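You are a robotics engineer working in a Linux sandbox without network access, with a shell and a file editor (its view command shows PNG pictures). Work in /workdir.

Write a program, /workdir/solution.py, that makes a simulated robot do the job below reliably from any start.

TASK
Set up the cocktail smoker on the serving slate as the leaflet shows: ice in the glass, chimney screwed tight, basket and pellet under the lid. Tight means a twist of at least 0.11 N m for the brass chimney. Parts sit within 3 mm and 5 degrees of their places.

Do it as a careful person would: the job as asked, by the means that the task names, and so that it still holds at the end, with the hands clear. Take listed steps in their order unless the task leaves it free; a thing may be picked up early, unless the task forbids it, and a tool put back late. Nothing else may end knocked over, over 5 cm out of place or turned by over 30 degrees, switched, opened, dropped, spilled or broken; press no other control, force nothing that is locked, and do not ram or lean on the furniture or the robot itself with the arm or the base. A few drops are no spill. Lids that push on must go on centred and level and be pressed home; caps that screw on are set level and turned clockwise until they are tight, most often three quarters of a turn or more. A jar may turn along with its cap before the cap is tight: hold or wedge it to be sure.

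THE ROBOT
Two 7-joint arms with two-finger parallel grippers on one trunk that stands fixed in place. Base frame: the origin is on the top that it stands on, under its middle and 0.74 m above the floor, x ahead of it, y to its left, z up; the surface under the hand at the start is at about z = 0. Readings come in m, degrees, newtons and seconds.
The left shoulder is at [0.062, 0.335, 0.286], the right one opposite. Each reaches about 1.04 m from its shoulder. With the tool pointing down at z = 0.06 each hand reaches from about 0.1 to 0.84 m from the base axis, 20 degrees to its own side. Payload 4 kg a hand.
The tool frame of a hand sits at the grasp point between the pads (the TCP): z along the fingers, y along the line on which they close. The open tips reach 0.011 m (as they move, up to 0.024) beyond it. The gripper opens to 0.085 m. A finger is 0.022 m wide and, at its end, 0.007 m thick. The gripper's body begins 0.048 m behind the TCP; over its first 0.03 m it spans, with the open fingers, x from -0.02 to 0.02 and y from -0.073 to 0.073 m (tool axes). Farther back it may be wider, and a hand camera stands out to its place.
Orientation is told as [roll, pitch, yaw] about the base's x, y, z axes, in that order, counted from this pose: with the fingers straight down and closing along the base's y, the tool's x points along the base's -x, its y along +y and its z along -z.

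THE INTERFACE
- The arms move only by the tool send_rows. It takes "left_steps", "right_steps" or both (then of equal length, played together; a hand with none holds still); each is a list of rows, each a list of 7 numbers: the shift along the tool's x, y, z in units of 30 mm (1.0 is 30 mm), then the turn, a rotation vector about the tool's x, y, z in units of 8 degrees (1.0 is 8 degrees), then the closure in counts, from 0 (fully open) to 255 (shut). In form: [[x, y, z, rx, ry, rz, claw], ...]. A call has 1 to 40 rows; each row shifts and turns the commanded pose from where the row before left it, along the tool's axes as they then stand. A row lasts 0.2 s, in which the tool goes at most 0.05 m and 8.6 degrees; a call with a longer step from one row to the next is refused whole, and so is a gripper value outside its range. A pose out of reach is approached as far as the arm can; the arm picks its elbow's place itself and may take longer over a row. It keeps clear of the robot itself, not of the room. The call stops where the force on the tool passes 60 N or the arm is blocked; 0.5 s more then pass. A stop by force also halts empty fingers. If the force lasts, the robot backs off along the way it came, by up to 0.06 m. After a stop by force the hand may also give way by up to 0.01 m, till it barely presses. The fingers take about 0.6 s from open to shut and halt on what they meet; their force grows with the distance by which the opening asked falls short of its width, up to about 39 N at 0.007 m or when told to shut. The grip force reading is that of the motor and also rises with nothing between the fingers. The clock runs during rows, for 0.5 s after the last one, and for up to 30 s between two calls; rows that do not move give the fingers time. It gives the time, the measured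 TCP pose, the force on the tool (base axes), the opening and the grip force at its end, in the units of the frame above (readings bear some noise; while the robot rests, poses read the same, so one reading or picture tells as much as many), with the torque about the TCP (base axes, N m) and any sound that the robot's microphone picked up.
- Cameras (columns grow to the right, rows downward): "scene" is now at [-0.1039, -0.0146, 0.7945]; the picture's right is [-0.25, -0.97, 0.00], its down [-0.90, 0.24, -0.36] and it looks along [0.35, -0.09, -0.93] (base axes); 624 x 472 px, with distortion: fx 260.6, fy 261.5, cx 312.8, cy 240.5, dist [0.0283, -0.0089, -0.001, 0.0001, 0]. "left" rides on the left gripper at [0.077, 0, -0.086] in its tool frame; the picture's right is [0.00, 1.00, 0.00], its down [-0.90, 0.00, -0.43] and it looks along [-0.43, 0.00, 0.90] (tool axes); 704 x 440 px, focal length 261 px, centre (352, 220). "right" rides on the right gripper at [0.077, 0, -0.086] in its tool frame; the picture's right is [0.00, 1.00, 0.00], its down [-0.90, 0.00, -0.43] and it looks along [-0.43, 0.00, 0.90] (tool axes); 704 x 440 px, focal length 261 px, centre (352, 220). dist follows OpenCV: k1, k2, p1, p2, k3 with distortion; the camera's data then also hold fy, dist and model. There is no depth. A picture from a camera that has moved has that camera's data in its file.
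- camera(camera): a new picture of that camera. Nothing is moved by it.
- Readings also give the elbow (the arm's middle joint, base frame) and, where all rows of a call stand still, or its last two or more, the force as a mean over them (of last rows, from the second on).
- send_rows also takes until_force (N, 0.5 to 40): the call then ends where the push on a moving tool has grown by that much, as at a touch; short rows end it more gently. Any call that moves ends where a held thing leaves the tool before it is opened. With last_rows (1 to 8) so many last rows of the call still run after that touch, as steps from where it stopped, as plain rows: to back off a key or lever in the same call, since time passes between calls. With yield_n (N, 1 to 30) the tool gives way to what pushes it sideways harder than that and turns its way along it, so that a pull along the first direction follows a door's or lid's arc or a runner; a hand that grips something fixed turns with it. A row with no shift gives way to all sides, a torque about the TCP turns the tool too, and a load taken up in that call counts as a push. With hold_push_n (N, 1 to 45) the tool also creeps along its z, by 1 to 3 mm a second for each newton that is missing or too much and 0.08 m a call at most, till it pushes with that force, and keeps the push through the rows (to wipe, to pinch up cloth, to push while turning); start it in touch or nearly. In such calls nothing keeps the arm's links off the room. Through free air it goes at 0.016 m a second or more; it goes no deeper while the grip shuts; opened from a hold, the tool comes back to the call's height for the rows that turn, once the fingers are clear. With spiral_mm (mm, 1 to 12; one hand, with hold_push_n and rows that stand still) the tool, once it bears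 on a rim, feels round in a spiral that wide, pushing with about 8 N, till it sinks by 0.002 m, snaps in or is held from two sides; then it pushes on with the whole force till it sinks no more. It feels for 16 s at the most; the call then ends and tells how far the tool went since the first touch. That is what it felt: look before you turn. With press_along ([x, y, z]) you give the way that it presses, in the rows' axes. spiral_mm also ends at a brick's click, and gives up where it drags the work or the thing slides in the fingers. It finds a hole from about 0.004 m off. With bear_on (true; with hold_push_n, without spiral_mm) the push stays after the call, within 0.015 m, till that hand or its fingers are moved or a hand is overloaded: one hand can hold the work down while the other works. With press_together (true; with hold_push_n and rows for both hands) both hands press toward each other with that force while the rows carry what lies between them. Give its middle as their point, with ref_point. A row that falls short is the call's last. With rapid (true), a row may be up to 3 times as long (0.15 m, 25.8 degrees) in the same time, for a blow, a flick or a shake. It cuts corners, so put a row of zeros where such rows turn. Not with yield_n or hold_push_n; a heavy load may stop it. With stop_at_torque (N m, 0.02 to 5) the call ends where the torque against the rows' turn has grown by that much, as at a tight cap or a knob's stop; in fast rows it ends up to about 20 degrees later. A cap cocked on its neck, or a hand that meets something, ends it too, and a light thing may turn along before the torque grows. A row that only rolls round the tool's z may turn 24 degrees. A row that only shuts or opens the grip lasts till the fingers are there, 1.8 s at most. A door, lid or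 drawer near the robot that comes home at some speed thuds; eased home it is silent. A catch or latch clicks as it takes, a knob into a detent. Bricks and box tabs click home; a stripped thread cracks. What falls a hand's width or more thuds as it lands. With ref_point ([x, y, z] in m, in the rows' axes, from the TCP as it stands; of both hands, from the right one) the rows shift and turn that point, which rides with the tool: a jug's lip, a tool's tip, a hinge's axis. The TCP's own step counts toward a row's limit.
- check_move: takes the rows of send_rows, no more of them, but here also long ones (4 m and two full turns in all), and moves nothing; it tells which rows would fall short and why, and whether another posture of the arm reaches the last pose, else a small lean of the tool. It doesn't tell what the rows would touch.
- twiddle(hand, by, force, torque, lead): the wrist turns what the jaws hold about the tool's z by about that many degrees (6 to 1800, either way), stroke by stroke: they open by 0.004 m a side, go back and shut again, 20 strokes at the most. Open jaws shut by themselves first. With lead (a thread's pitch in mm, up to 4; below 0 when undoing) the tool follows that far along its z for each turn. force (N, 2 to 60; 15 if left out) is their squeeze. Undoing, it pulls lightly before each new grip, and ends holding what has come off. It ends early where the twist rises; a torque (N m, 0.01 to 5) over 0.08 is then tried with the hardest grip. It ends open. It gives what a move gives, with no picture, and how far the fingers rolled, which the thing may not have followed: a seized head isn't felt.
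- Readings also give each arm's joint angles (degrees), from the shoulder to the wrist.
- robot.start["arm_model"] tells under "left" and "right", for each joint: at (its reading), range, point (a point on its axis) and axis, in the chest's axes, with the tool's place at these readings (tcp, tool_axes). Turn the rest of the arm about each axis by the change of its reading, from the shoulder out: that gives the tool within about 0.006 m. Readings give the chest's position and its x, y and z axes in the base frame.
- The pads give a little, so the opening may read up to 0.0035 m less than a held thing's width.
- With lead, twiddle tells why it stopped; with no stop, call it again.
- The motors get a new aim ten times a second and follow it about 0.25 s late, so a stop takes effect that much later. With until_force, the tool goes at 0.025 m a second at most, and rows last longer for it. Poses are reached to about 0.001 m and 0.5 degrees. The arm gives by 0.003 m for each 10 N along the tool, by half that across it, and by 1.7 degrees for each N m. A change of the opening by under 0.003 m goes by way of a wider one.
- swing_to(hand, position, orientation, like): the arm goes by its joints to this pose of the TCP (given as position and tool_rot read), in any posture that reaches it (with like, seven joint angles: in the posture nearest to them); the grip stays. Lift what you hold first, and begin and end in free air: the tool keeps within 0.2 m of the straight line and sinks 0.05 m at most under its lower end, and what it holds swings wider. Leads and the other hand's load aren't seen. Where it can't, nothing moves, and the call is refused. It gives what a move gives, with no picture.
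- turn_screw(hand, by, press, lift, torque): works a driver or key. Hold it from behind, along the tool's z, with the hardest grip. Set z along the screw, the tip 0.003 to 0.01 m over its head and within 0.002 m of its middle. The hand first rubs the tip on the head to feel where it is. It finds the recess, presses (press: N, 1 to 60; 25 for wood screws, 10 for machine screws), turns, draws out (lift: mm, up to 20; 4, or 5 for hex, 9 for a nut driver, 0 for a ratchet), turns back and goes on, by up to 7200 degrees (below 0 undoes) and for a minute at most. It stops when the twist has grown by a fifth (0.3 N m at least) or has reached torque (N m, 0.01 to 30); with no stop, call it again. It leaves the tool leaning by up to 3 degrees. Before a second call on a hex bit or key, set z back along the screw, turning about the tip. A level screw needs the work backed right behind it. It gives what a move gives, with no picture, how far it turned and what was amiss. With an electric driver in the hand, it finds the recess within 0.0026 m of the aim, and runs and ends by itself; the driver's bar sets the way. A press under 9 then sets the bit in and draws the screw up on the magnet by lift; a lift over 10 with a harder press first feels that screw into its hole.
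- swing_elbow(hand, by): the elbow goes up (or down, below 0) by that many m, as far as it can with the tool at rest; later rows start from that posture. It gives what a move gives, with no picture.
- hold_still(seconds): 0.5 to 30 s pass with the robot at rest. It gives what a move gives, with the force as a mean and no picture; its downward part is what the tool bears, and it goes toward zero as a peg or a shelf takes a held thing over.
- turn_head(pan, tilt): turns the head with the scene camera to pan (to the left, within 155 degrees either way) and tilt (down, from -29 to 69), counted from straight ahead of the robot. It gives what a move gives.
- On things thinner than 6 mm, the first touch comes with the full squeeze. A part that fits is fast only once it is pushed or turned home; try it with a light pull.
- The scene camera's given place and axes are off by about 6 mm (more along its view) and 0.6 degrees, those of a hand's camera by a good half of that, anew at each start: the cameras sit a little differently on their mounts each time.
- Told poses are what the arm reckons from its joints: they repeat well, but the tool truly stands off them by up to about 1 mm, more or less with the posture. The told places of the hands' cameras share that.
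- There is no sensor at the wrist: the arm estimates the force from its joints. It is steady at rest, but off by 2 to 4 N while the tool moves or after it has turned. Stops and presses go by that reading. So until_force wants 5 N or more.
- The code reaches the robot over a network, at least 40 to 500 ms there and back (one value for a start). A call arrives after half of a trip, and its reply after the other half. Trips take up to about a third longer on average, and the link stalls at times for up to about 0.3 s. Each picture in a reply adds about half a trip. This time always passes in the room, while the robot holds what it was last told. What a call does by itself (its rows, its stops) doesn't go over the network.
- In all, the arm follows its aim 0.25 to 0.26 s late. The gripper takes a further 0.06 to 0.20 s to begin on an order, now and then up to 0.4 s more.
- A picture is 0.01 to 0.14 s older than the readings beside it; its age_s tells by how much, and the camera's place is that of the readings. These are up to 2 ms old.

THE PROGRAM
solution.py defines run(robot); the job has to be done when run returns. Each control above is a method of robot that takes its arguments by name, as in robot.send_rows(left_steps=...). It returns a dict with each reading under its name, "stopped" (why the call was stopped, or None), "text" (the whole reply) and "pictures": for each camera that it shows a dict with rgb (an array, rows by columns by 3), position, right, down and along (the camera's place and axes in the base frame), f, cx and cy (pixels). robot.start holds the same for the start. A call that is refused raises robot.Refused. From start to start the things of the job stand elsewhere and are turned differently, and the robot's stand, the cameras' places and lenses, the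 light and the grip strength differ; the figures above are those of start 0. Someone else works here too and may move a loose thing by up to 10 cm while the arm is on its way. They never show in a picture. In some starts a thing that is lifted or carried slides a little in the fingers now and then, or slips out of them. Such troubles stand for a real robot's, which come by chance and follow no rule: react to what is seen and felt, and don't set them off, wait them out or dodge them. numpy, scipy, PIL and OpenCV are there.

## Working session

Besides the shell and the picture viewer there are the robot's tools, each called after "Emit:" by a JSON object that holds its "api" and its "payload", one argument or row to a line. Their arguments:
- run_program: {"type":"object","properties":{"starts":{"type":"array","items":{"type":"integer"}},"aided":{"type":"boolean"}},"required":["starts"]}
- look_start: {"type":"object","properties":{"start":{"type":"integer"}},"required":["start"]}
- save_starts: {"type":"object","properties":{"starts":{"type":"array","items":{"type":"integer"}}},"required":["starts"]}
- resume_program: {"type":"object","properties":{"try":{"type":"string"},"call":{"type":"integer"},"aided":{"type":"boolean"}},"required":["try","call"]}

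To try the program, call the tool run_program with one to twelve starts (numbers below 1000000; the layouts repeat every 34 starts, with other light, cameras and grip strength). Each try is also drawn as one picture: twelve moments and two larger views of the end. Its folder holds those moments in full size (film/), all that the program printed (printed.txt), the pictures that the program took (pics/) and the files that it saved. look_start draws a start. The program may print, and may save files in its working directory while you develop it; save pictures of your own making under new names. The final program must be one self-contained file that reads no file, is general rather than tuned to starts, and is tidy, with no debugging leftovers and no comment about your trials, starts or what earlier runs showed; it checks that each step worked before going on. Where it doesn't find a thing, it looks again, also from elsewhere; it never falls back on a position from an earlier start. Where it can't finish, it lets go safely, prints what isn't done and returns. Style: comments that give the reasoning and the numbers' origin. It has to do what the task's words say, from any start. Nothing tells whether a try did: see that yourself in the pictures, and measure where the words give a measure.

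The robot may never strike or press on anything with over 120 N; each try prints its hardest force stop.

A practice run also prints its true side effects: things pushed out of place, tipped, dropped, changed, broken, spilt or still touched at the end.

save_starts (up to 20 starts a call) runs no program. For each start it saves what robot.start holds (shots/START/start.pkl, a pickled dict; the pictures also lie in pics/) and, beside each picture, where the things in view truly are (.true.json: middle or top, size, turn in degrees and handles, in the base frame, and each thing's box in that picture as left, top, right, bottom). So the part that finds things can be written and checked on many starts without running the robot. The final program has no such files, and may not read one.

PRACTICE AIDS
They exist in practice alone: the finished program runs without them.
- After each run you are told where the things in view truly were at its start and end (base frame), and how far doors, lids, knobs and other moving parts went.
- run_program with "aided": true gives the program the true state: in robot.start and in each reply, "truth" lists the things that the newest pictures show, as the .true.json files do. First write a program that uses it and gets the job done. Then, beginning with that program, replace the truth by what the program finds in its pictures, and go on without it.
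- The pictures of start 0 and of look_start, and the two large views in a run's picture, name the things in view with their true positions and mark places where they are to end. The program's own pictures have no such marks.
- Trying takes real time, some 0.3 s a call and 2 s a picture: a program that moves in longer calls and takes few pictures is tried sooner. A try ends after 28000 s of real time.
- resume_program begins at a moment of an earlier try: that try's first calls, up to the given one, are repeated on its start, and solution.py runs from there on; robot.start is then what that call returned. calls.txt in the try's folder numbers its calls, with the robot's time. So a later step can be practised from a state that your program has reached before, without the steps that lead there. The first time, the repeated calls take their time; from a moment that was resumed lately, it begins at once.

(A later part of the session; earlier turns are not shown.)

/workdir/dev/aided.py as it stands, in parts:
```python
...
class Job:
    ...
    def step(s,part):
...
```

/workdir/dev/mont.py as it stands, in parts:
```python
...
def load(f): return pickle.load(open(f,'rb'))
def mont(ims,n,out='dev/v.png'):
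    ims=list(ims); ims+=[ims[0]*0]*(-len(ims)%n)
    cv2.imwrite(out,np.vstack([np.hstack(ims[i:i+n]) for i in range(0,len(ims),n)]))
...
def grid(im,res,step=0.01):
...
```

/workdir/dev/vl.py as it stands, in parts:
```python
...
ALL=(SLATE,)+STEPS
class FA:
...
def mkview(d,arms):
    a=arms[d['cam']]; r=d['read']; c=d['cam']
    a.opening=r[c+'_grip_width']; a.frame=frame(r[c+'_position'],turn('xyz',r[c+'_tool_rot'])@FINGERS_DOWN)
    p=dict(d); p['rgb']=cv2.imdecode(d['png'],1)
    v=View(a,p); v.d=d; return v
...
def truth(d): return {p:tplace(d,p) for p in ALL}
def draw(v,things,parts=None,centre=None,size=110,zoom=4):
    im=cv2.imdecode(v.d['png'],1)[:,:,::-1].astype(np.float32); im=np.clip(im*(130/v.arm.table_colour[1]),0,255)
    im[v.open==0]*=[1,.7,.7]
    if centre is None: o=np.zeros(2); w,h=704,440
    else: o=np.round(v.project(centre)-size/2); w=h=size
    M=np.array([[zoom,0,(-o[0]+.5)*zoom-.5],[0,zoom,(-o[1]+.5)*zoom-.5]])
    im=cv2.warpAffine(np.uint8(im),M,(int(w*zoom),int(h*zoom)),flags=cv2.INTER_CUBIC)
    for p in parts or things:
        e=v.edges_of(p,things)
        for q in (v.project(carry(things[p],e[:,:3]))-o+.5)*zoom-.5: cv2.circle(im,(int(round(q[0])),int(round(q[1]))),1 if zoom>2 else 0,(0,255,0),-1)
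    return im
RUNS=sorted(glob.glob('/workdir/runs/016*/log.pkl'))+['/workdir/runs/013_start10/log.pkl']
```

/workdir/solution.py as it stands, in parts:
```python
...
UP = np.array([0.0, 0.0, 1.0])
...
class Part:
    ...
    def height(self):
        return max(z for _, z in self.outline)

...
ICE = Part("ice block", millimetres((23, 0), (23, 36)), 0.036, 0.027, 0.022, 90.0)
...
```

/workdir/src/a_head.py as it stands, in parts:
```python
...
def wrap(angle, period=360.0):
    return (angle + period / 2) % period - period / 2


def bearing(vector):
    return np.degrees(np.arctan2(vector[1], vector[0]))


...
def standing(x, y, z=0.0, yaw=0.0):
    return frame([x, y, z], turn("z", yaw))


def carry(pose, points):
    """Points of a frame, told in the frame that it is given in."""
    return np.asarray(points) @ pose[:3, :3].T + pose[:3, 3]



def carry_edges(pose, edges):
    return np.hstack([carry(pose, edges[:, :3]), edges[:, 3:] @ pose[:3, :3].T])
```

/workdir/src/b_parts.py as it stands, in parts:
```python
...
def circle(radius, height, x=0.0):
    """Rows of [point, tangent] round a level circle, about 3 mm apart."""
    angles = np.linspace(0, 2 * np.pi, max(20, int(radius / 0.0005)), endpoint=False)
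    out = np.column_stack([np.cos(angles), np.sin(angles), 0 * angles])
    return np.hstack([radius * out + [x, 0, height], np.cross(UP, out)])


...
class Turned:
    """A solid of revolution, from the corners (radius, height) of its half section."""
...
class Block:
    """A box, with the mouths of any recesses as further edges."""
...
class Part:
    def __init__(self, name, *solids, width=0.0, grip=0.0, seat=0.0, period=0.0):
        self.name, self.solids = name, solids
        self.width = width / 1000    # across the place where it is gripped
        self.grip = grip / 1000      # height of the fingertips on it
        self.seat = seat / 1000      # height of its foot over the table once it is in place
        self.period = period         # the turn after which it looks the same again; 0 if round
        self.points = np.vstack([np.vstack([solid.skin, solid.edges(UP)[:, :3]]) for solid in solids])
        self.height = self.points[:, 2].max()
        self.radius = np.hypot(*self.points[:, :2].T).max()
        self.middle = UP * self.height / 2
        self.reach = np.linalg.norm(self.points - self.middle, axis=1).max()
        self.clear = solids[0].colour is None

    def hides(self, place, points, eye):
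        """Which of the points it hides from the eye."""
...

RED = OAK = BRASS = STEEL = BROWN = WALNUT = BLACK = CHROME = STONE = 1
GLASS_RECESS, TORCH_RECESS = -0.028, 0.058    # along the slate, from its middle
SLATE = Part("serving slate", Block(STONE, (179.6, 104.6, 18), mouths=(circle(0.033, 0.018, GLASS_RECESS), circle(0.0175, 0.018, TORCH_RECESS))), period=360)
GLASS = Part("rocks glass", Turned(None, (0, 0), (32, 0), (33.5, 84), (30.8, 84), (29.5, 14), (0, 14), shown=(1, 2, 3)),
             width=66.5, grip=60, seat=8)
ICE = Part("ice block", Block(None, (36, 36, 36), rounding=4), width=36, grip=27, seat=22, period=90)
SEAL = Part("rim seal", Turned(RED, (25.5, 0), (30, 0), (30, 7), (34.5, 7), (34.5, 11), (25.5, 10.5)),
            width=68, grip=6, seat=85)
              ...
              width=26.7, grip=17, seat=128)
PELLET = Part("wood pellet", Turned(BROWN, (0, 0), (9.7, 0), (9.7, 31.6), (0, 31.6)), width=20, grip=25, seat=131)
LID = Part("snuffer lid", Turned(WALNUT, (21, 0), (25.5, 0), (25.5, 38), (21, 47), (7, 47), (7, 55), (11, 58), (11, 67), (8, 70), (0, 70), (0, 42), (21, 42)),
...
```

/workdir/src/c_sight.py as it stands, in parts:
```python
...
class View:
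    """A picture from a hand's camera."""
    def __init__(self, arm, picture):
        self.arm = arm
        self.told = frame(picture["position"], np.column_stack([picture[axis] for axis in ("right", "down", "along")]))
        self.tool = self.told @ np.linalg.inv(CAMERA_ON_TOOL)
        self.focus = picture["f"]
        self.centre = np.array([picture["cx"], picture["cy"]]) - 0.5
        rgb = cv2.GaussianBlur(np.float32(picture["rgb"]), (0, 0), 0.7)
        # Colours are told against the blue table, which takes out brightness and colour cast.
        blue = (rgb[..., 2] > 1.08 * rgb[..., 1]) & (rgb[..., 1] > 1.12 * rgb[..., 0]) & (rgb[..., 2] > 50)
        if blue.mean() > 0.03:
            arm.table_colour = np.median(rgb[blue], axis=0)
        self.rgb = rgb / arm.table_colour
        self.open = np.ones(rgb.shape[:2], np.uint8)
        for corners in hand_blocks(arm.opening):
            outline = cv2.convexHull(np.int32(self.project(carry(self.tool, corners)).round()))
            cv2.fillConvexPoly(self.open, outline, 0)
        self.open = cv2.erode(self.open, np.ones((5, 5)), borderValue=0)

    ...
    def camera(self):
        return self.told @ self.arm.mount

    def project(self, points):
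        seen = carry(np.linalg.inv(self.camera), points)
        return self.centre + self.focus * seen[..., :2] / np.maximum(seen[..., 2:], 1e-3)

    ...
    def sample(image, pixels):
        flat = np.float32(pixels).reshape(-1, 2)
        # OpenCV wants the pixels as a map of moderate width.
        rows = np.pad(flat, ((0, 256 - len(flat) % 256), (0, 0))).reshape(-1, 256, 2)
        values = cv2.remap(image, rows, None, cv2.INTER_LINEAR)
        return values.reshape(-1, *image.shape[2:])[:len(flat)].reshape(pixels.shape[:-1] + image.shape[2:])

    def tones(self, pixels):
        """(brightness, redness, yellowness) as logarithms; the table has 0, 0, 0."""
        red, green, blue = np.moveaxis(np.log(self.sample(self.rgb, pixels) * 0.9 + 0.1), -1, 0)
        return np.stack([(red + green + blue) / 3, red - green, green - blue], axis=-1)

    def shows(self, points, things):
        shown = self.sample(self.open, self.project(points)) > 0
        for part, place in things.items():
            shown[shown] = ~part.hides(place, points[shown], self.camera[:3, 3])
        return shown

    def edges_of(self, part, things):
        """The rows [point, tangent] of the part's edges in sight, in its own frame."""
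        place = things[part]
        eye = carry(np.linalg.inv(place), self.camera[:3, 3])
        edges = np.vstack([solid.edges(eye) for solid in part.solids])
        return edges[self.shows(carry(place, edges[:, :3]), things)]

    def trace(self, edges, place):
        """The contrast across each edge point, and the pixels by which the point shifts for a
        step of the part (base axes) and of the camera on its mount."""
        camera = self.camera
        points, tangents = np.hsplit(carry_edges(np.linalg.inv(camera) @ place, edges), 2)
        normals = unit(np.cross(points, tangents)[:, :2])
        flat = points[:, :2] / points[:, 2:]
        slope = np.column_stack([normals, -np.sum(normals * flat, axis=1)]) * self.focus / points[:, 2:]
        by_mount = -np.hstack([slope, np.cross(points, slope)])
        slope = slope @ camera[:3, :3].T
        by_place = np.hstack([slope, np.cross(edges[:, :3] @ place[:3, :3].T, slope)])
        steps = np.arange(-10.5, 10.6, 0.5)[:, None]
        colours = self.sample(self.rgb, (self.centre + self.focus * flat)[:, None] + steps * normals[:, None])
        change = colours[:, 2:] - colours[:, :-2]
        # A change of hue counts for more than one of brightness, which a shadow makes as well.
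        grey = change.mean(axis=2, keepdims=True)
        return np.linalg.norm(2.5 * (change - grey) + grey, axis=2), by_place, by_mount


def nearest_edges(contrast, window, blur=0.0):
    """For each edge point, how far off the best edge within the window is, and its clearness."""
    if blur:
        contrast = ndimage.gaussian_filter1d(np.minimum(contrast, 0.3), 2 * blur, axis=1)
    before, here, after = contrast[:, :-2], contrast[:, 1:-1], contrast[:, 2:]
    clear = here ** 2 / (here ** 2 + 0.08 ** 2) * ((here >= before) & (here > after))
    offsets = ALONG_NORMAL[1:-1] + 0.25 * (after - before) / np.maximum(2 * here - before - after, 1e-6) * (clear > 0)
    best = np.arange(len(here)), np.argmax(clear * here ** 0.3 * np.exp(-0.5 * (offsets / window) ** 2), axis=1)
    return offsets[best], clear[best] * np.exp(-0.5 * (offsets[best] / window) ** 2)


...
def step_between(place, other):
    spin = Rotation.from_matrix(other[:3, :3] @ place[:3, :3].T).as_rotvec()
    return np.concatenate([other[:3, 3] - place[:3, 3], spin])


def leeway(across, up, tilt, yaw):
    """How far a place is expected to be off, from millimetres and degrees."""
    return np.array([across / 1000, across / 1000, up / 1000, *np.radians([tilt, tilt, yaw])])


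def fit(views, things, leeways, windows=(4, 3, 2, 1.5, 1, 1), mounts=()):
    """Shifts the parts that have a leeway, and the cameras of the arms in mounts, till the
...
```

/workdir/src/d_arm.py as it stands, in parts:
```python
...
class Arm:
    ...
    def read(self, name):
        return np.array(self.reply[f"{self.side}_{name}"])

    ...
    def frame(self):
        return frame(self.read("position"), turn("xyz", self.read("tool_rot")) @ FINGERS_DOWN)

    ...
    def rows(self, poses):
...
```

```bash
cd /workdir; python3 - <<'E'
s=open('src/b_parts.py').read()
s=s.replace("RED = OAK = BRASS = STEEL = BROWN = WALNUT = BLACK = CHROME = STONE = 1\n",'''# Ranges of brightness, redness and yellowness, as View.tones tells them.
STONE = ((-0.7, -0.15), (0.09, 0.16), (0.06, 0.14))
RED = ((-0.9, 0.1), (0.6, 1.3), (-0.05, 0.3))
OAK = ((-0.7, 0.25), (0.32, 0.52), (0.28, 0.55))
BROWN = ((-0.7, 0.1), (0.3, 0.55), (0.2, 0.55))
WALNUT = ((-1.1, -0.25), (0.2, 0.42), (0.07, 0.25))
BRASS = ((-1.0, 0.6), (0.12, 0.55), (0.52, 1.5))
BLACK = ((-2.5, -0.7), (-0.04, 0.12), (-0.05, 0.1))
STEEL = ((-0.8, 1.0), (0.05, 0.2), (0.03, 0.16))
CLEAR = ((-0.5, 1.0), (-0.03, 0.2), (-0.03, 0.16))
TABLE = ((-0.9, 0.4), (-0.04, 0.045), (-0.04, 0.04))
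''')
s=s.replace("Turned(None","Turned(CLEAR").replace("Block(None","Block(CLEAR").replace("CHROME","STEEL").replace("colour is None","colour is CLEAR")
s=s.replace("(0, 0), (9.7, 0), (9.7, 31.6), (0, 31.6)","(0, 0), (8.5, 0), (9.8, 2), (9.8, 31.3), (0, 31.3)")
open('src/b_parts.py','w').write(s)
s=open('src/c_sight.py').read()
a=s.index("        blue = (rgb"); b=s.index("        self.open = np.ones")
s=s[:a]+'''        lit = cv2.resize(rgb, None, fx=1 / 8, fy=1 / 8, interpolation=cv2.INTER_AREA).reshape(-1, 3)
        blueness = np.log((lit[:, 2] + 30) / (lit[:, 0] + 30))
        self.table = np.median(lit[blueness > np.percentile(blueness, 92) - 0.06], axis=0)
        self.rgb = rgb / np.maximum(self.table, 1)
'''+s[b:]
open('src/c_sight.py','w').write(s)
s=open('dev/vl.py').read()
s=s.replace("v.arm.table_colour","v.table")
open('dev/vl.py','w').write(s)
E
cat > src/c_find.py <<'E'


def likeness(tones, colour):
    """1 within the colour's ranges, fading beyond them by about the pictures' grain."""
    low, high = np.float32(colour).T
    beyond = np.maximum(np.maximum(low - tones, tones - high), 0) / np.float32([0.1, 0.025, 0.025])
    return np.exp(-np.sum(beyond ** 2, axis=-1))


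def match(views, things, part):
    """The shares of the part's edges and of its skin that the views bear out."""
    edges_found, skin_found = [np.zeros(10)], [np.zeros(3)]
    for view in views:
        edges = view.edges_of(part, things)
        if len(edges):
            edges_found.append(nearest_edges(view.trace(edges, things[part])[0], 0.8)[1])
        for solid in part.solids:
            skin = carry(things[part], solid.skin)
            skin_found.append(likeness(view.tones(view.project(skin[view.shows(skin, things)])), solid.colour))
    return np.concatenate(edges_found).mean(), np.concatenate(skin_found).mean()


def nearest_views(views, point, count=5):
    views = [view for view in views if view.shows(point[None], {})[0]]
    return sorted(views, key=lambda view: np.linalg.norm((view.camera[:3, 3] - point) * [1.5, 1.5, 1]))[:count]


def thinned(rows, count):
    return rows[np.unique(np.linspace(0, len(rows) - 1, count).astype(int))] if len(rows) else rows


class Sweep:
    """The views thrown onto level planes: they agree on what lies at a plane's height."""
    CELL = 0.002
    WAYS = np.radians(np.arange(0, 180, 22.5))

    def __init__(self, views, low, high):
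        self.views = views
        self.grid = np.stack(np.meshgrid(*[np.arange(a, b, self.CELL) for a, b in zip(low, high)], [0.0], indexing="ij"), axis=-1)[:, :, 0]
        self.maps = {}

    def thrown(self, height):
        """For each view, the pixels of the plane's cells and the say that it has there."""
        for view in self.views:
            pixels = view.project(self.grid + UP * height)
            distance = np.linalg.norm(self.grid + UP * height - view.camera[:3, 3], axis=-1)
            yield view, pixels, np.float32(view.sample(view.open, pixels) * (0.4 / np.maximum(distance, 0.35)) ** 4)

    def edge_map(self, height):
        if height not in self.maps:
            total, says = 0.0, 0.1
            for view, pixels, say in self.thrown(height):
                plane = stress_hue(view.sample(view.rgb, pixels))
                dx, dy = np.gradient(plane, axis=(0, 1))
                xx, xy, yy = (np.einsum("ijk,ijk->ij", a, b) for a, b in ((dx, dx), (dx, dy), (dy, dy)))
                cos, sin = np.float32([np.cos(self.WAYS), np.sin(self.WAYS)])[..., None, None]
                across = xx * sin ** 2 - 2 * xy * sin * cos + yy * cos ** 2
                total, says = total + say * (across / (xx + yy + 0.04 ** 2)) ** 3, says + say
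            self.maps[height] = total / says
        return self.maps[height]

    def colour_map(self, height, colour):
        if (height, colour) not in self.maps:
            total, says = 0.0, 0.1
            for view, pixels, say in self.thrown(height):
                total, says = total + say * likeness(view.tones(pixels), colour), says + say
            self.maps[height, colour] = total / says
        return self.maps[height, colour]

    def score(self, part, lie):
        """For each cell, how well the part would fit there, lying so and seen from above."""
        def moved(cells, point):
            return np.roll(cells, -np.round(point[:2] / self.CELL).astype(int), axis=(0, 1))

        eye = 10 * UP
        edges = carry_edges(lie, np.vstack([solid.edges(carry(np.linalg.inv(lie), eye)) for solid in part.solids]))
        edges = edges[~part.hides(lie, edges[:, :3], eye) & (edges[:, 2] > 0.008) & (np.abs(edges[:, 5]) < 0.5)]
        edge = np.mean([moved(self.edge_map(round(row[2] / 0.004) * 0.004)[round(bearing(row[3:]) / 22.5) % 8], row)
                        for row in thinned(edges, 60)], axis=0)
        colour = []
        for solid in part.solids:
            skin = carry(lie, solid.skin * 0.8 + 0.2 * solid.skin.mean(axis=0) if part is not SEAL else solid.skin)
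            level = self.colour_map(round(skin[:, 2].mean() / 0.008) * 0.008, solid.colour)
            colour += [moved(level, point) for point in thinned(skin, 25)]
        return (edge + 0.1) * np.mean(colour, axis=0)

    def guesses(self, part, lies):
        """Places where the part may be, the likeliest first and no two alike."""
        found = []
        for lie in lies:
            score = self.score(part, lie)
            peaks = np.argwhere(score == ndimage.maximum_filter(score, 11))
            for i, j in peaks[np.argsort(-score[tuple(peaks.T)])[:12]]:
                found.append((score[i, j], frame(self.grid[i, j]) @ lie))
        given = []
        for value, place in sorted(found, key=lambda pair: -pair[0]):
            steps = [step_between(place, other) for other in given]
            if all(np.linalg.norm(step[:3]) > 0.012 or np.linalg.norm(step[3:]) > 0.5 for step in steps):
                given.append(place)
                yield value, place
E
python3 - <<'E'
s=open('/workdir/src/c_sight.py').read()
a=s.index("        change = colours"); b=s.index("def nearest_edges")
s=s[:a]+'''        return np.linalg.norm(stress_hue(colours[:, 2:] - colours[:, :-2]), axis=2), by_place, by_mount


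def stress_hue(rgb):
    """A change of hue counts for more than one of brightness, which a shadow makes as well."""
    return rgb @ np.float32(2.5 * np.eye(3) - 0.5)


'''+s[b:]
open('/workdir/src/c_sight.py','w').write(s)
E
cat > dev/t14.py <<'E'
from vl import *
from itertools import islice
M=load('dev/mounts.pkl')
for f in RUNS[int(sys.argv[1])::2]:
    L=load(f); arms={s:FA(s) for s in ('left','right')}
    for s in arms: arms[s].mount=M[f][s]
    V=[mkview(d,arms) for d in L if d['tag'] in('survey','calib')]
    T=truth(V[-1].d); t0=time.time()
    S=Sweep([v for v in V if v.d['tag']=='survey'],(-.06,-.56),(.62,.32)); print(f[19:26])
    for p in ALL:
        lies=[standing(0,0,0,y) for y in np.arange(0,p.period or 1,5 if p is SLATE else 15)]
        G=list(islice(S.guesses(p,lies),6)); good=[];bad=[]
        for k,(val,g) in enumerate(G):
            vs=nearest_views(V,carry(g,p.middle))
            F=fit(vs,{p:g},{p:leeway(5,.1,.05,10)},windows=(3,2,1.5,1,1,1)); m=match(vs,F,p)
            e=np.linalg.norm((F[p]-T[p])[:2,3])*1e3; a=wrap(bearing(F[p][:,0])-bearing(T[p][:,0]),p.period) if p.period else 0
            (good if e<6 and abs(a)<15 else bad).append((round(m[0]*m[1],2),k,*np.round([val,*m],2),round(e,1),round(a)))
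        print('  ',p.name.ljust(14),'good',np.array(max(good,default=[])),'bad',np.array(max(bad,default=[])))
    print(time.time()-t0)
E
(python3 dev/t14.py 0 > /tmp/a0 2>&1 &  python3 dev/t14.py 1 > /tmp/a1 2>&1; wait); cat /tmp/a0 /tmp/a1 | sed 's/  */ /g' | grep -E "good|^[0-9]" | sort -s -k1,2 | awk '{print}' | head -150
```

```text
 bar torch good [0.4 0. 0.42 0.62 0.64 0.7 1. ] bad [ 0.38 1. 0.31 0.59 0.65 0.8 -18. ]
 bar torch good [ 0.35 0. 0.44 0.5 0.7 1.4 -3. ] bad [ 0.34 1. 0.31 0.51 0.66 1.6 33. ]
 bar torch good [ 0.32 1. 0.32 0.49 0.65 1.5 14. ] bad [ 0.26 5. 0.25 0.44 0.59 1.6 179. ]
 bar torch good [ 0.38 0. 0.42 0.56 0.68 0.4 -1. ] bad [ 0.35 2. 0.27 0.56 0.62 0.6 173. ]
 bar torch good [0.35 0. 0.47 0.48 0.72 2.1 0. ] bad [ 0.28 1. 0.3 0.45 0.63 2. -29. ]
 bar torch good [0.4 0. 0.4 0.58 0.69 1. 0. ] bad [ 0.36 4. 0.26 0.54 0.66 1.1 28. ]
 bar torch good [0.37 0. 0.45 0.59 0.63 1. 2. ] bad [ 0.36 1. 0.33 0.56 0.66 1.2 -21. ]
 bar torch good [0.43 0. 0.43 0.65 0.67 0.8 3. ] bad [ 0.39 2. 0.3 0.62 0.64 0.8 -29. ]
 bar torch good [ 0.28 0. 0.43 0.51 0.55 0.4 -1. ] bad [ 0.25 1. 0.29 0.47 0.53 0.3 26. ]
 bar torch good [ 0.36 0. 0.38 0.58 0.62 0.8 -8. ] bad [ 0.33 1. 0.29 0.55 0.6 0.9 23. ]
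 bar torch good [ 0.37 0. 0.45 0.59 0.63 0.1 -1. ] bad [ 0.36 1. 0.29 0.56 0.64 0.1 -26. ]
 bar torch good [0.36 0. 0.43 0.59 0.61 0.6 2. ] bad [ 0.35 1. 0.34 0.55 0.64 0.5 -19. ]
 bar torch good [0.3 0. 0.4 0.52 0.58 0.3 1. ] bad [ 0.24 1. 0.27 0.48 0.5 0.4 -24. ]
 brass chimney good [0.37 0. 0.65 0.63 0.59 0.4 0. ] bad [ 0.05 4. 0.07 0.29 0.17 319.6 0. ]
 brass chimney good [0.33 0. 0.72 0.54 0.61 0.6 0. ] bad [ 0.1 3. 0.15 0.26 0.39 155.6 0. ]
 brass chimney good [0.3 0. 0.55 0.52 0.58 2. 0. ] bad [ 0.06 3. 0.15 0.31 0.2 314.9 0. ]
 brass chimney good [0.41 0. 0.64 0.64 0.64 1. 0. ] bad [ 0.06 4. 0.08 0.25 0.23 364.5 0. ]
 brass chimney good [0.29 0. 0.47 0.55 0.52 1.1 0. ] bad [ 0.04 5. 0.04 0.25 0.15 395.3 0. ]
 brass chimney good [0.29 0. 0.61 0.52 0.55 1.6 0. ] bad [ 0.05 5. 0.06 0.28 0.18 333.7 0. ]
 brass chimney good [0.49 0. 0.61 0.69 0.71 0.6 0. ] bad [ 0.02 4. 0.05 0.26 0.07 312.7 0. ]
 brass chimney good [0.44 0. 0.68 0.71 0.62 0.6 0. ] bad [ 0.04 4. 0.07 0.23 0.18 338. 0. ]
 brass chimney good [0.44 0. 0.6 0.68 0.64 0.6 0. ] bad [ 0.04 5. 0.08 0.27 0.16 297.8 0. ]
 brass chimney good [0.33 0. 0.65 0.53 0.62 0.6 0. ] bad [ 0.05 4. 0.06 0.23 0.2 298.7 0. ]
 brass chimney good [0.4 0. 0.59 0.65 0.62 0.6 0. ] bad [ 0.03 2. 0.15 0.18 0.15 332. 0. ]
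 brass chimney good [0.46 0. 0.63 0.68 0.67 0.8 0. ] bad [ 0.03 3. 0.09 0.18 0.14 342.7 0. ]
 brass chimney good [0.42 0. 0.61 0.65 0.65 0.2 0. ] bad [ 0.03 3. 0.11 0.17 0.15 482. 0. ]
 ice block good [ 0.48 4. 0.41 0.49 0.97 0.9 -1. ] bad [ 0.39 5. 0.4 0.51 0.77 475.6 7. ]
 ice block good [0.42 2. 0.5 0.43 0.98 2.6 0. ] bad [ 0.43 3. 0.45 0.47 0.9 321.2 14. ]
 ice block good [] bad [ 0.39 5. 0.45 0.41 0.97 375.2 -17. ]
 ice block good [] bad [ 0.42 3. 0.46 0.5 0.84 564.7 -43. ]
 ice block good [0.35 1. 0.49 0.35 0.99 3.8 1. ] bad [ 0.28 4. 0.43 0.34 0.83 543.3 -24. ]
 ice block good [] bad [ 0.41 2. 0.43 0.46 0.9 205.8 -28. ]
 ice block good [0.49 0. 0.51 0.49 0.99 0.3 1. ] bad [ 0.3 5. 0.43 0.33 0.92 204.7 -5. ]
 ice block good [] bad [ 0.41 2. 0.48 0.42 0.97 178.5 -9. ]
 ice block good [ 0.49 2. 0.45 0.5 0.99 1.8 -3. ] bad [ 0.43 3. 0.45 0.44 0.97 327.5 44. ]
 ice block good [0.49 0. 0.56 0.5 0.99 2.8 3. ] bad [ 0.44 3. 0.43 0.5 0.89 205.3 -42. ]
 ice block good [0.37 1. 0.46 0.37 0.99 2.3 4. ] bad [ 0.3 4. 0.43 0.32 0.93 437.6 4. ]
 ice block good [ 0.43 2. 0.46 0.43 0.99 1.1 -2. ] bad [ 0.43 0. 0.48 0.52 0.84 327. -1. ]
 ice block good [0.39 2. 0.45 0.4 0.96 1.7 3. ] bad [ 0.41 5. 0.41 0.5 0.83 533.3 -45. ]
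 mesh basket good [0.38 0. 0.57 0.66 0.58 3. 0. ] bad [ 0.31 3. 0.32 0.41 0.76 669.3 0. ]
 mesh basket good [0.4 0. 0.66 0.57 0.7 0.2 0. ] bad [ 0.22 5. 0.36 0.24 0.91 563.4 0. ]
 mesh basket good [0.38 0. 0.62 0.57 0.66 2.9 0. ] bad [ 0.35 2. 0.38 0.39 0.88 492.5 0. ]
 mesh basket good [0.38 0. 0.6 0.64 0.59 0.3 0. ] bad [ 0.32 4. 0.34 0.37 0.84 652.8 0. ]
 mesh basket good [0.27 0. 0.66 0.44 0.6 0.8 0. ] bad [ 0.28 4. 0.33 0.38 0.73 450.2 0. ]
 mesh basket good [0.42 0. 0.66 0.6 0.69 1.9 0. ] bad [ 0.36 4. 0.32 0.48 0.75 443.6 0. ]
 mesh basket good [0.39 0. 0.54 0.63 0.62 1.1 0. ] bad [ 0.35 2. 0.38 0.41 0.87 548.6 0. ]
 mesh basket good [0.36 0. 0.58 0.66 0.55 0.3 0. ] bad [ 0.39 5. 0.37 0.42 0.92 670.6 0. ]
 mesh basket good [0.33 0. 0.53 0.63 0.53 0.5 0. ] bad [ 0.33 2. 0.36 0.47 0.71 686.9 0. ]
 mesh basket good [0.39 0. 0.62 0.59 0.67 2. 0. ] bad [ 0.29 4. 0.34 0.35 0.84 675.8 0. ]
 mesh basket good [0.36 0. 0.6 0.65 0.55 0.3 0. ] bad [ 0.35 2. 0.38 0.43 0.82 637.7 0. ]
 mesh basket good [0.36 0. 0.56 0.53 0.67 0.8 0. ] bad [ 0.38 4. 0.39 0.4 0.94 546.9 0. ]
 mesh basket good [0.33 0. 0.55 0.63 0.52 0.6 0. ] bad [ 0.28 4. 0.31 0.37 0.77 689.5 0. ]
 rim seal good [0.64 0. 0.92 0.72 0.89 1.3 0. ] bad [ 0.03 3. 0.06 0.16 0.18 57.4 0. ]
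 rim seal good [0.59 0. 0.91 0.68 0.87 0.8 0. ] bad [ 0.03 1. 0.07 0.13 0.19 56.3 0. ]
 rim seal good [0.54 0. 0.91 0.61 0.89 1.5 0. ] bad [ 0.04 1. 0.07 0.15 0.24 49.7 0. ]
 rim seal good [0.67 0. 0.94 0.74 0.91 1. 0. ] bad [ 0.02 5. 0.05 0.13 0.17 49.9 0. ]
 rim seal good [0.53 0. 0.94 0.6 0.89 1.2 0. ] bad [ 0.12 1. 0.09 0.22 0.54 557.5 0. ]
 rim seal good [0.53 0. 0.91 0.64 0.84 1.9 0. ] bad [ 0.03 1. 0.06 0.12 0.23 59.7 0. ]
 rim seal good [0.67 0. 0.94 0.75 0.89 0.4 0. ] bad [ 0.14 1. 0.34 0.2 0.69 479.9 0. ]
 rim seal good [0.73 0. 0.94 0.79 0.93 1.3 0. ] bad [ 0.02 5. 0.05 0.13 0.15 56.5 0. ]
 rim seal good [0.59 0. 0.88 0.71 0.83 0.1 0. ] bad [ 0.14 1. 0.08 0.23 0.6 480.7 0. ]
 rim seal good [0.57 0. 0.97 0.66 0.86 0.3 0. ] bad [ 0.02 4. 0.05 0.11 0.2 55.8 0. ]
 rim seal good [0.7 0. 0.93 0.75 0.92 0.5 0. ] bad [ 0.16 1. 0.36 0.22 0.72 504.8 0. ]
 rim seal good [0.64 0. 0.94 0.74 0.87 1.1 0. ] bad [ 0.14 1. 0.35 0.2 0.7 480.8 0. ]
 rim seal good [0.57 0. 0.94 0.66 0.86 0.5 0. ] bad [ 0.02 4. 0.05 0.1 0.16 50.1 0. ]
 rocks glass good [0.42 0. 0.64 0.43 0.98 1.2 0. ] bad [ 0.25 1. 0.35 0.25 1. 107.5 0. ]
 rocks glass good [0.53 0. 0.65 0.54 0.98 0.5 0. ] bad [ 0.21 4. 0.32 0.24 0.88 517.8 0. ]
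 rocks glass good [0.46 0. 0.6 0.47 0.96 1.6 0. ] bad [ 0.17 4. 0.32 0.2 0.85 259.7 0. ]
 rocks glass good [0.52 0. 0.67 0.53 0.98 1. 0. ] bad [ 0.19 5. 0.31 0.22 0.86 308.3 0. ]
 rocks glass good [0.47 0. 0.64 0.48 0.97 1. 0. ] bad [ 0.25 3. 0.32 0.32 0.79 326.1 0. ]
 rocks glass good [0.55 0. 0.65 0.56 0.99 1.9 0. ] bad [ 0.26 1. 0.32 0.32 0.8 427.4 0. ]
 rocks glass good [0.63 0. 0.69 0.63 0.99 0.5 0. ] bad [ 0.29 2. 0.32 0.38 0.77 363.4 0. ]
 rocks glass good [0.56 0. 0.65 0.56 0.99 0.9 0. ] bad [ 0.32 5. 0.32 0.36 0.89 516.3 0. ]
 rocks glass good [0.57 0. 0.68 0.59 0.98 0.2 0. ] bad [ 0.23 1. 0.32 0.28 0.84 290.7 0. ]
 rocks glass good [0.5 0. 0.61 0.51 0.99 0.7 0. ] bad [ 0.21 4. 0.31 0.23 0.91 351.9 0. ]
 rocks glass good [0.54 0. 0.63 0.56 0.97 0.5 0. ] bad [ 0.29 3. 0.31 0.35 0.83 430.2 0. ]
 rocks glass good [0.56 0. 0.67 0.59 0.95 0.1 0. ] bad [ 0.32 1. 0.35 0.37 0.87 366.1 0. ]
 rocks glass good [0.47 0. 0.62 0.49 0.95 1.4 0. ] bad [ 0.2 5. 0.3 0.24 0.87 208. 0. ]
 serving slate good [0.61 0. 0.75 0.66 0.92 1.7 0. ] bad [ 0.42 1. 0.52 0.45 0.92 1.7 -180. ]
 serving slate good [0.54 0. 0.68 0.57 0.94 0.8 0. ] bad [ 0.34 1. 0.48 0.37 0.94 0.8 -180. ]
 serving slate good [0.48 0. 0.6 0.51 0.94 0.8 0. ] bad [ 0.33 1. 0.41 0.35 0.94 1. -180. ]
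 serving slate good [0.61 0. 0.76 0.66 0.93 0.8 0. ] bad [ 0.4 1. 0.53 0.43 0.92 0.8 180. ]
 serving slate good [0.46 0. 0.63 0.49 0.94 1.5 1. ] bad [ 0.32 1. 0.44 0.34 0.94 1.5 -179. ]
 serving slate good [0.51 0. 0.62 0.55 0.93 1.8 0. ] bad [ 0.35 1. 0.42 0.38 0.93 1.8 180. ]
 serving slate good [0.65 0. 0.72 0.71 0.91 0.5 0. ] bad [ 0.45 1. 0.51 0.5 0.91 0.5 180. ]
 serving slate good [0.62 0. 0.75 0.67 0.93 0.9 0. ] bad [ 0.4 1. 0.53 0.43 0.93 0.8 180. ]
 serving slate good [0.53 0. 0.64 0.58 0.92 1. 0. ] bad [ 0.37 1. 0.46 0.4 0.92 0.8 180. ]
 serving slate good [0.49 0. 0.75 0.52 0.94 0.6 0. ] bad [ 0.32 1. 0.52 0.34 0.94 0.7 -180. ]
 serving slate good [0.59 0. 0.73 0.64 0.93 0.4 0. ] bad [ 0.4 1. 0.52 0.43 0.93 0.5 -180. ]
 serving slate good [0.6 0. 0.7 0.65 0.92 0.8 0. ] bad [ 0.44 1. 0.5 0.48 0.92 0.8 180. ]
 serving slate good [0.58 0. 0.64 0.62 0.93 0.6 0. ] bad [ 0.38 1. 0.46 0.41 0.93 0.5 -180. ]
 smoke top good [0.58 0. 0.71 0.75 0.78 1.1 0. ] bad [ 0.04 1. 0.06 0.28 0.14 290.4 0. ]
 smoke top good [0.54 0. 0.7 0.64 0.84 0.3 0. ] bad [ 0.04 1. 0.06 0.23 0.17 482.9 0. ]
 smoke top good [0.54 0. 0.73 0.65 0.82 2. 0. ] bad [ 0.04 2. 0.07 0.23 0.17 430.7 0. ]
 smoke top good [0.54 0. 0.72 0.68 0.79 1.1 0. ] bad [ 0.04 2. 0.05 0.24 0.17 290.9 0. ]
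 smoke top good [0.44 0. 0.71 0.56 0.8 0.5 0. ] bad [ 0.03 3. 0.05 0.26 0.11 297.7 0. ]
 smoke top good [0.53 0. 0.72 0.67 0.8 1.8 0. ] bad [ 0.04 5. 0.03 0.26 0.16 308.9 0. ]
 smoke top good [0.6 0. 0.7 0.77 0.78 1. 0. ] bad [ 0.03 2. 0.05 0.23 0.13 301.8 0. ]
 smoke top good [0.59 0. 0.71 0.75 0.79 0.6 0. ] bad [ 0.04 4. 0.06 0.25 0.17 292.3 0. ]
 smoke top good [0.5 0. 0.64 0.64 0.78 0.3 0. ] bad [ 0.05 2. 0.08 0.27 0.18 240.6 0. ]
 smoke top good [0.5 0. 0.72 0.64 0.79 0.3 0. ] bad [ 0.04 1. 0.06 0.25 0.17 282.6 0. ]
 smoke top good [0.61 0. 0.71 0.75 0.81 0.7 0. ] bad [ 0.03 2. 0.05 0.26 0.12 265.2 0. ]
 smoke top good [0.58 0. 0.7 0.73 0.8 1.4 0. ] bad [ 0.03 1. 0.05 0.26 0.13 299.7 0. ]
 smoke top good [0.54 0. 0.7 0.69 0.79 0.3 0. ] bad [ 0.04 2. 0.05 0.23 0.16 286.9 0. ]
 snuffer lid good [0.48 0. 0.62 0.65 0.75 0.5 0. ] bad [ 0.13 2. 0.24 0.14 0.9 399.5 0. ]
 snuffer lid good [0.42 0. 0.55 0.55 0.76 0.9 0. ] bad [ 0.07 3. 0.19 0.09 0.76 297.9 0. ]
 snuffer lid good [0.31 0. 0.59 0.44 0.71 1. 0. ] bad [ 0.1 1. 0.2 0.11 0.9 434.1 0. ]
 snuffer lid good [0.44 0. 0.56 0.63 0.7 0.6 0. ] bad [ 0.08 4. 0.17 0.09 0.91 314. 0. ]
 snuffer lid good [0.38 0. 0.53 0.56 0.69 0.9 0. ] bad [ 0.05 3. 0.07 0.26 0.19 648.4 0. ]
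 snuffer lid good [0.34 0. 0.61 0.49 0.7 1.2 0. ] bad [ 0.11 4. 0.18 0.14 0.73 486.3 0. ]
 snuffer lid good [0.44 0. 0.62 0.64 0.68 0.5 0. ] bad [ 0.03 3. 0.06 0.3 0.1 225.9 0. ]
 snuffer lid good [0.47 0. 0.61 0.66 0.71 0.8 0. ] bad [ 0.1 2. 0.18 0.13 0.79 259.6 0. ]
 snuffer lid good [0.45 0. 0.55 0.66 0.68 0.8 0. ] bad [ 0.08 5. 0.12 0.25 0.32 220.5 0. ]
 snuffer lid good [0.33 0. 0.56 0.46 0.72 0.3 0. ] bad [ 0.08 2. 0.23 0.09 0.92 465.3 0. ]
 snuffer lid good [0.43 0. 0.43 0.59 0.73 0.3 0. ] bad [ 0.03 5. 0.05 0.17 0.2 700.5 0. ]
 snuffer lid good [0.35 0. 0.62 0.5 0.71 0.8 0. ] bad [ 0.03 1. 0.08 0.25 0.11 203. 0. ]
 snuffer lid good [0.44 0. 0.59 0.64 0.69 0.6 0. ] bad [ 0.11 1. 0.23 0.12 0.92 408.6 0. ]
 wood pellet good [0.56 0. 0.87 0.75 0.75 1.4 0. ] bad [ 0.27 5. 0.37 0.32 0.86 273.5 0. ]
 wood pellet good [0.44 0. 0.91 0.68 0.65 0.6 0. ] bad [ 0.23 4. 0.43 0.29 0.79 316.3 0. ]
 wood pellet good [0.46 0. 0.89 0.67 0.69 1.1 0. ] bad [ 0.34 4. 0.42 0.35 0.97 297.9 0. ]
 wood pellet good [0.64 0. 0.84 0.8 0.8 0.9 0. ] bad [ 0.24 2. 0.38 0.26 0.92 314. 0. ]
 wood pellet good [0.45 0. 0.87 0.56 0.79 0.7 0. ] bad [ 0.27 2. 0.39 0.3 0.89 293.9 0. ]
 wood pellet good [0.45 0. 0.91 0.56 0.8 2. 0. ] bad [ 0.3 2. 0.4 0.33 0.9 220.5 0. ]
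 wood pellet good [0.52 0. 0.85 0.78 0.67 0.5 0. ] bad [ 0.25 1. 0.39 0.3 0.83 360.2 0. ]
 wood pellet good [0.55 0. 0.88 0.8 0.69 0.4 0. ] bad [ 0.27 3. 0.38 0.3 0.9 311.8 0. ]
 wood pellet good [0.48 0. 0.87 0.61 0.78 0.2 0. ] bad [ 0.24 4. 0.38 0.35 0.68 274.7 0. ]
 wood pellet good [0.49 0. 0.88 0.64 0.77 0.9 0. ] bad [ 0.28 2. 0.38 0.3 0.93 351.2 0. ]
 wood pellet good [0.54 0. 0.78 0.8 0.68 0.8 0. ] bad [ 0.23 2. 0.4 0.27 0.86 267.1 0. ]
 wood pellet good [0.54 0. 0.81 0.73 0.75 1.2 0. ] bad [ 0.29 3. 0.4 0.32 0.91 334.7 0. ]
 wood pellet good [0.56 0. 0.81 0.72 0.79 0.3 0. ] bad [ 0.28 3. 0.38 0.31 0.91 376.9 0. ]
10.00200080871582
10.120217561721802
10.194425106048584
10.535633563995361
10.69153118133545
11.411023139953613
12.002981662750244
9.343931198120117
9.391591548919678
9.473918676376343
9.772964715957642
9.87291669845581
9.946777582168579
```

```bash
cd /workdir; cat > dev/t15.py <<'E'
from vl import *
from itertools import islice
M=load('dev/mounts.pkl'); ims=[]
for f in [RUNS[i] for i in (1,4,6,10,12)]:
    L=load(f); arms={s:FA(s) for s in ('left','right')}
    for s in arms: arms[s].mount=M[f][s]
    V=[mkview(d,arms) for d in L if d['tag'] in('survey',)]
    T=truth(V[-1].d)
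    S=Sweep(V,(-.06,-.56),(.62,.32))
    tot=0;sw=.01;mx=0
    for v,px,say in S.thrown(.018): tot=tot+say[...,None]*v.sample(v.rgb,px); sw=sw+say[...,None]
    a=np.uint8(np.clip(tot/sw*[85,102,125],0,255))[...,::-1].copy()
    e=cv2.cvtColor(np.uint8(255*S.edge_map(.036).max(0)),cv2.COLOR_GRAY2BGR)
    c=cv2.cvtColor(np.uint8(255*S.colour_map(.016,TABLE)),cv2.COLOR_GRAY2BGR)
    for val,g in islice(S.guesses(ICE,[standing(0,0,0,y) for y in range(0,90,15)]),8):
        cv2.circle(a,(int((g[1,3]+.56)/.002),int((g[0,3]+.06)/.002)),16,(0,0,255))
    g=T[ICE]; cv2.circle(a,(int((g[1,3]+.56)/.002),int((g[0,3]+.06)/.002)),19,(0,255,0))
    ims+=[a,e,c]
mont(ims,3)
E
python3 dev/t15.py
```

```text
(no output)
```

View /workdir/dev/v.png

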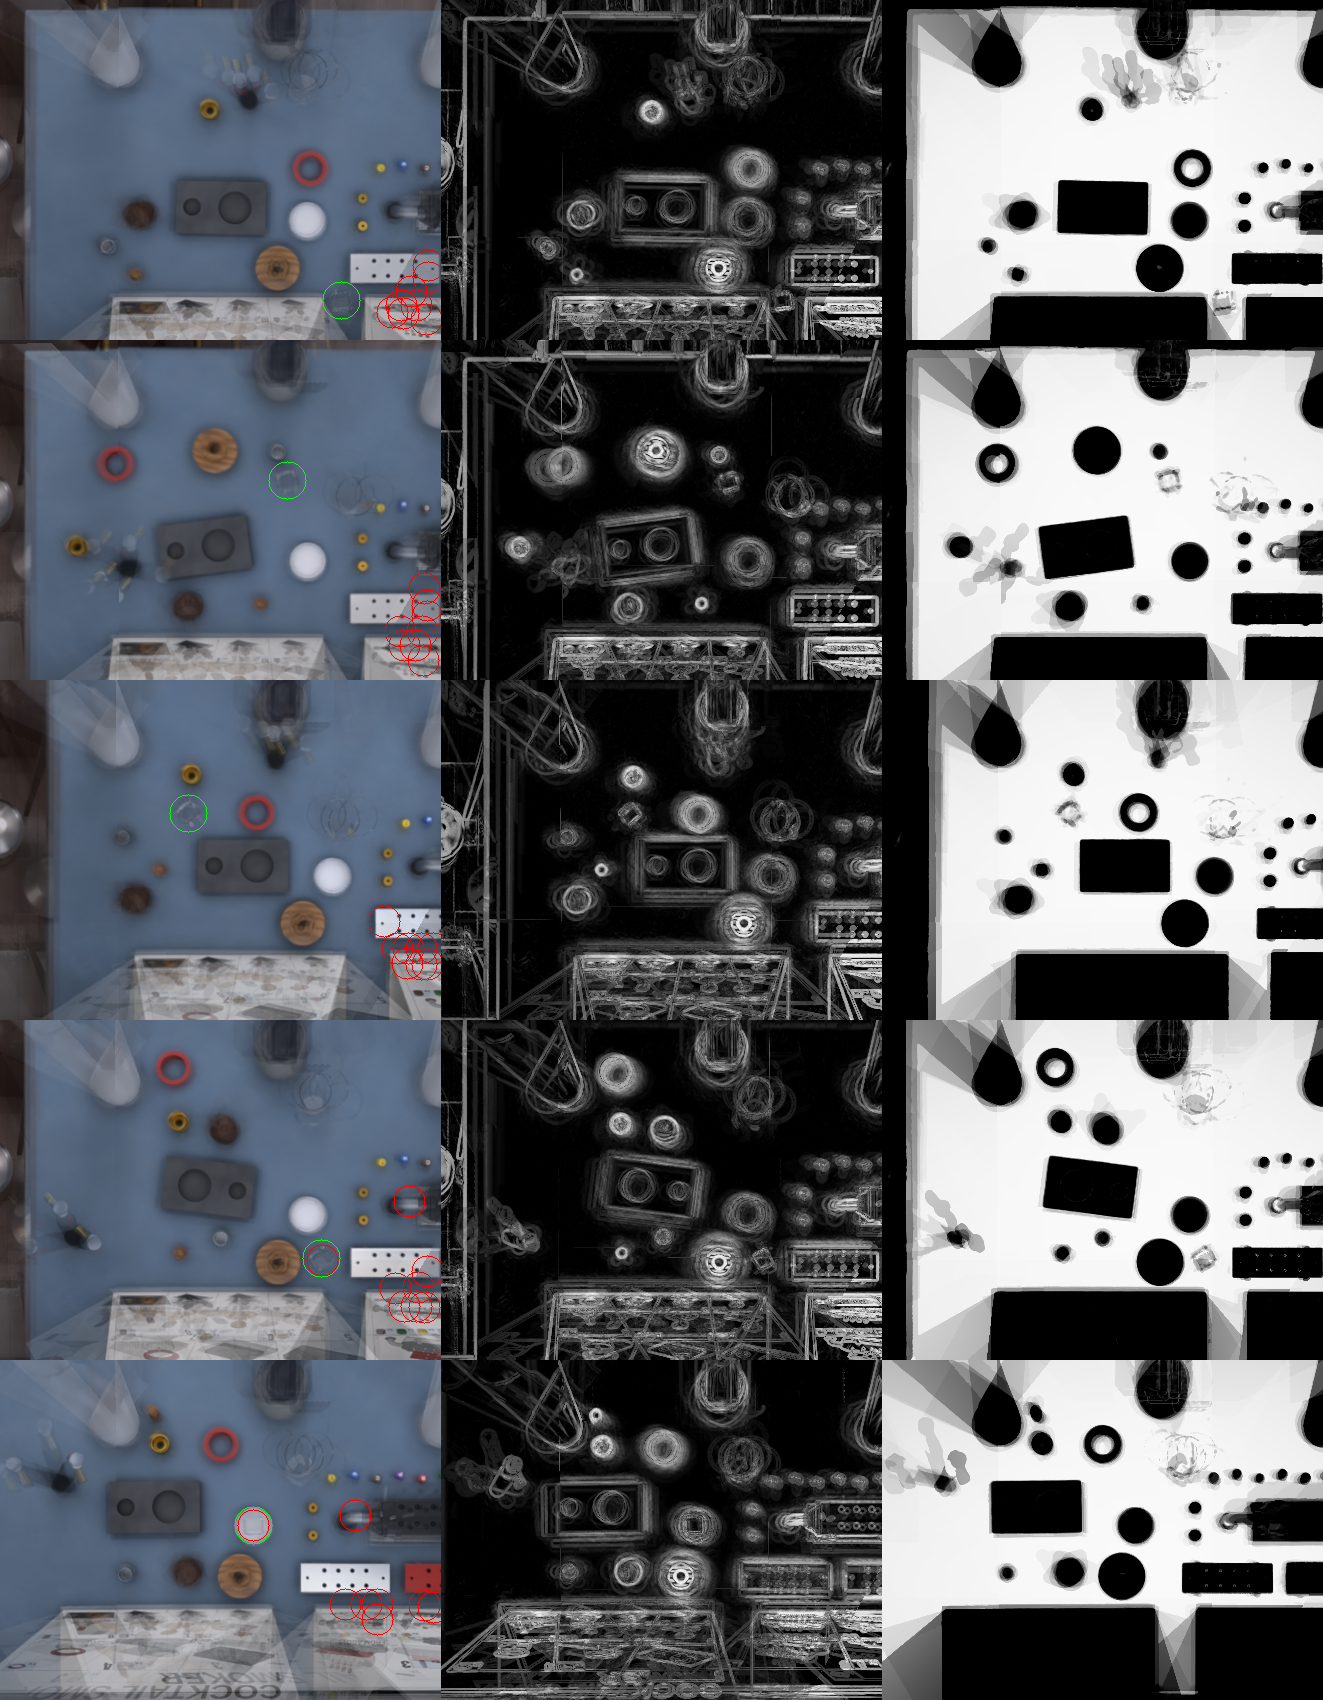

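```bash
cd /workdir; python3 - <<'E'
import json,glob
S={}
for f in glob.glob('shots/*/pics/*.true.json')+glob.glob('shots/*/*.true.json'):
    d=json.load(open(f)); d=d if isinstance(d,list) else d.get('things',d)
    for t in d: S.setdefault(t['name'],[]).append(t)
import numpy as np
for k,v in S.items():
    c=np.array([t['centre'] for t in v]); print(k,v[0]['size'],c.min(0),c.max(0))
E
cat > dev/t16.py <<'E'
from vl import *
M=load('dev/mounts.pkl'); ims=[]
for f in RUNS:
    L=load(f); arms={s:FA(s) for s in ('left','right')}
    for s in arms: arms[s].mount=M[f][s]
    for t,sz in (('high',70),('hover',105),('gripped',140)):
        v=mkview([d for d in L if d['tag']=='ice block:'+t][0],arms); T=truth(v.d)
        ims.append(draw(v,T,[ICE],carry(T[ICE],ICE.middle),sz,210/sz+1e-9))
mont(ims,9)
E
python3 dev/t16.py
```

```text
serving slate [0.18, 0.105, 0.018] [ 0.233 -0.315  0.009] [ 0.404 -0.001  0.009]
rocks glass [0.067, 0.067, 0.084] [ 0.085 -0.267  0.042] [0.419 0.18  0.042]
ice block [0.036, 0.036, 0.036] [ 0.038 -0.369  0.018] [0.541 0.208 0.022]
rim seal [0.069, 0.069, 0.011] [ 0.032 -0.372  0.006] [0.274 0.067 0.006]
smoke top [0.088, 0.088, 0.036] [ 0.066 -0.131  0.018] [0.475 0.201 0.018]
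mesh basket [0.027, 0.027, 0.024] [ 0.107 -0.433  0.012] [0.431 0.07  0.012]
wood pellet [0.02, 0.02, 0.032] [ 0.016 -0.377  0.016] [0.488 0.021 0.016]
snuffer lid [0.051, 0.051, 0.07] [ 0.006 -0.393  0.035] [ 0.478 -0.015  0.035]
bar torch [0.05, 0.033, 0.108] [ 0.08  -0.436  0.054] [0.452 0.021 0.054]
brass chimney [0.038, 0.038, 0.028] [ 0.094 -0.406  0.014] [0.46  0.201 0.014]
smoker leaflet [0.42, 0.193, 0.265] [ 0.524 -0.226  0.133] [ 0.629 -0.021  0.133]
ice dish [0.072, 0.07, 0.01] [ 0.27  -0.054  0.005] [0.38  0.161 0.005]
thumb nut [0.021, 0.021, 0.02] [0.235 0.065 0.01 ] [0.39  0.265 0.01 ]
button plate [0.178, 0.057, 0.004] [0.375 0.13  0.014] [0.475 0.33  0.014]
plate rest [0.13, 0.06, 0.012] [0.375 0.13  0.006] [0.475 0.33  0.006]
yellow button [0.015, 0.015, 0.014] [0.273 0.153 0.007] [0.273 0.203 0.007]
soda gun leaflet [0.42, 0.193, 0.265] [0.529 0.28  0.133] [0.529 0.48  0.133]
```

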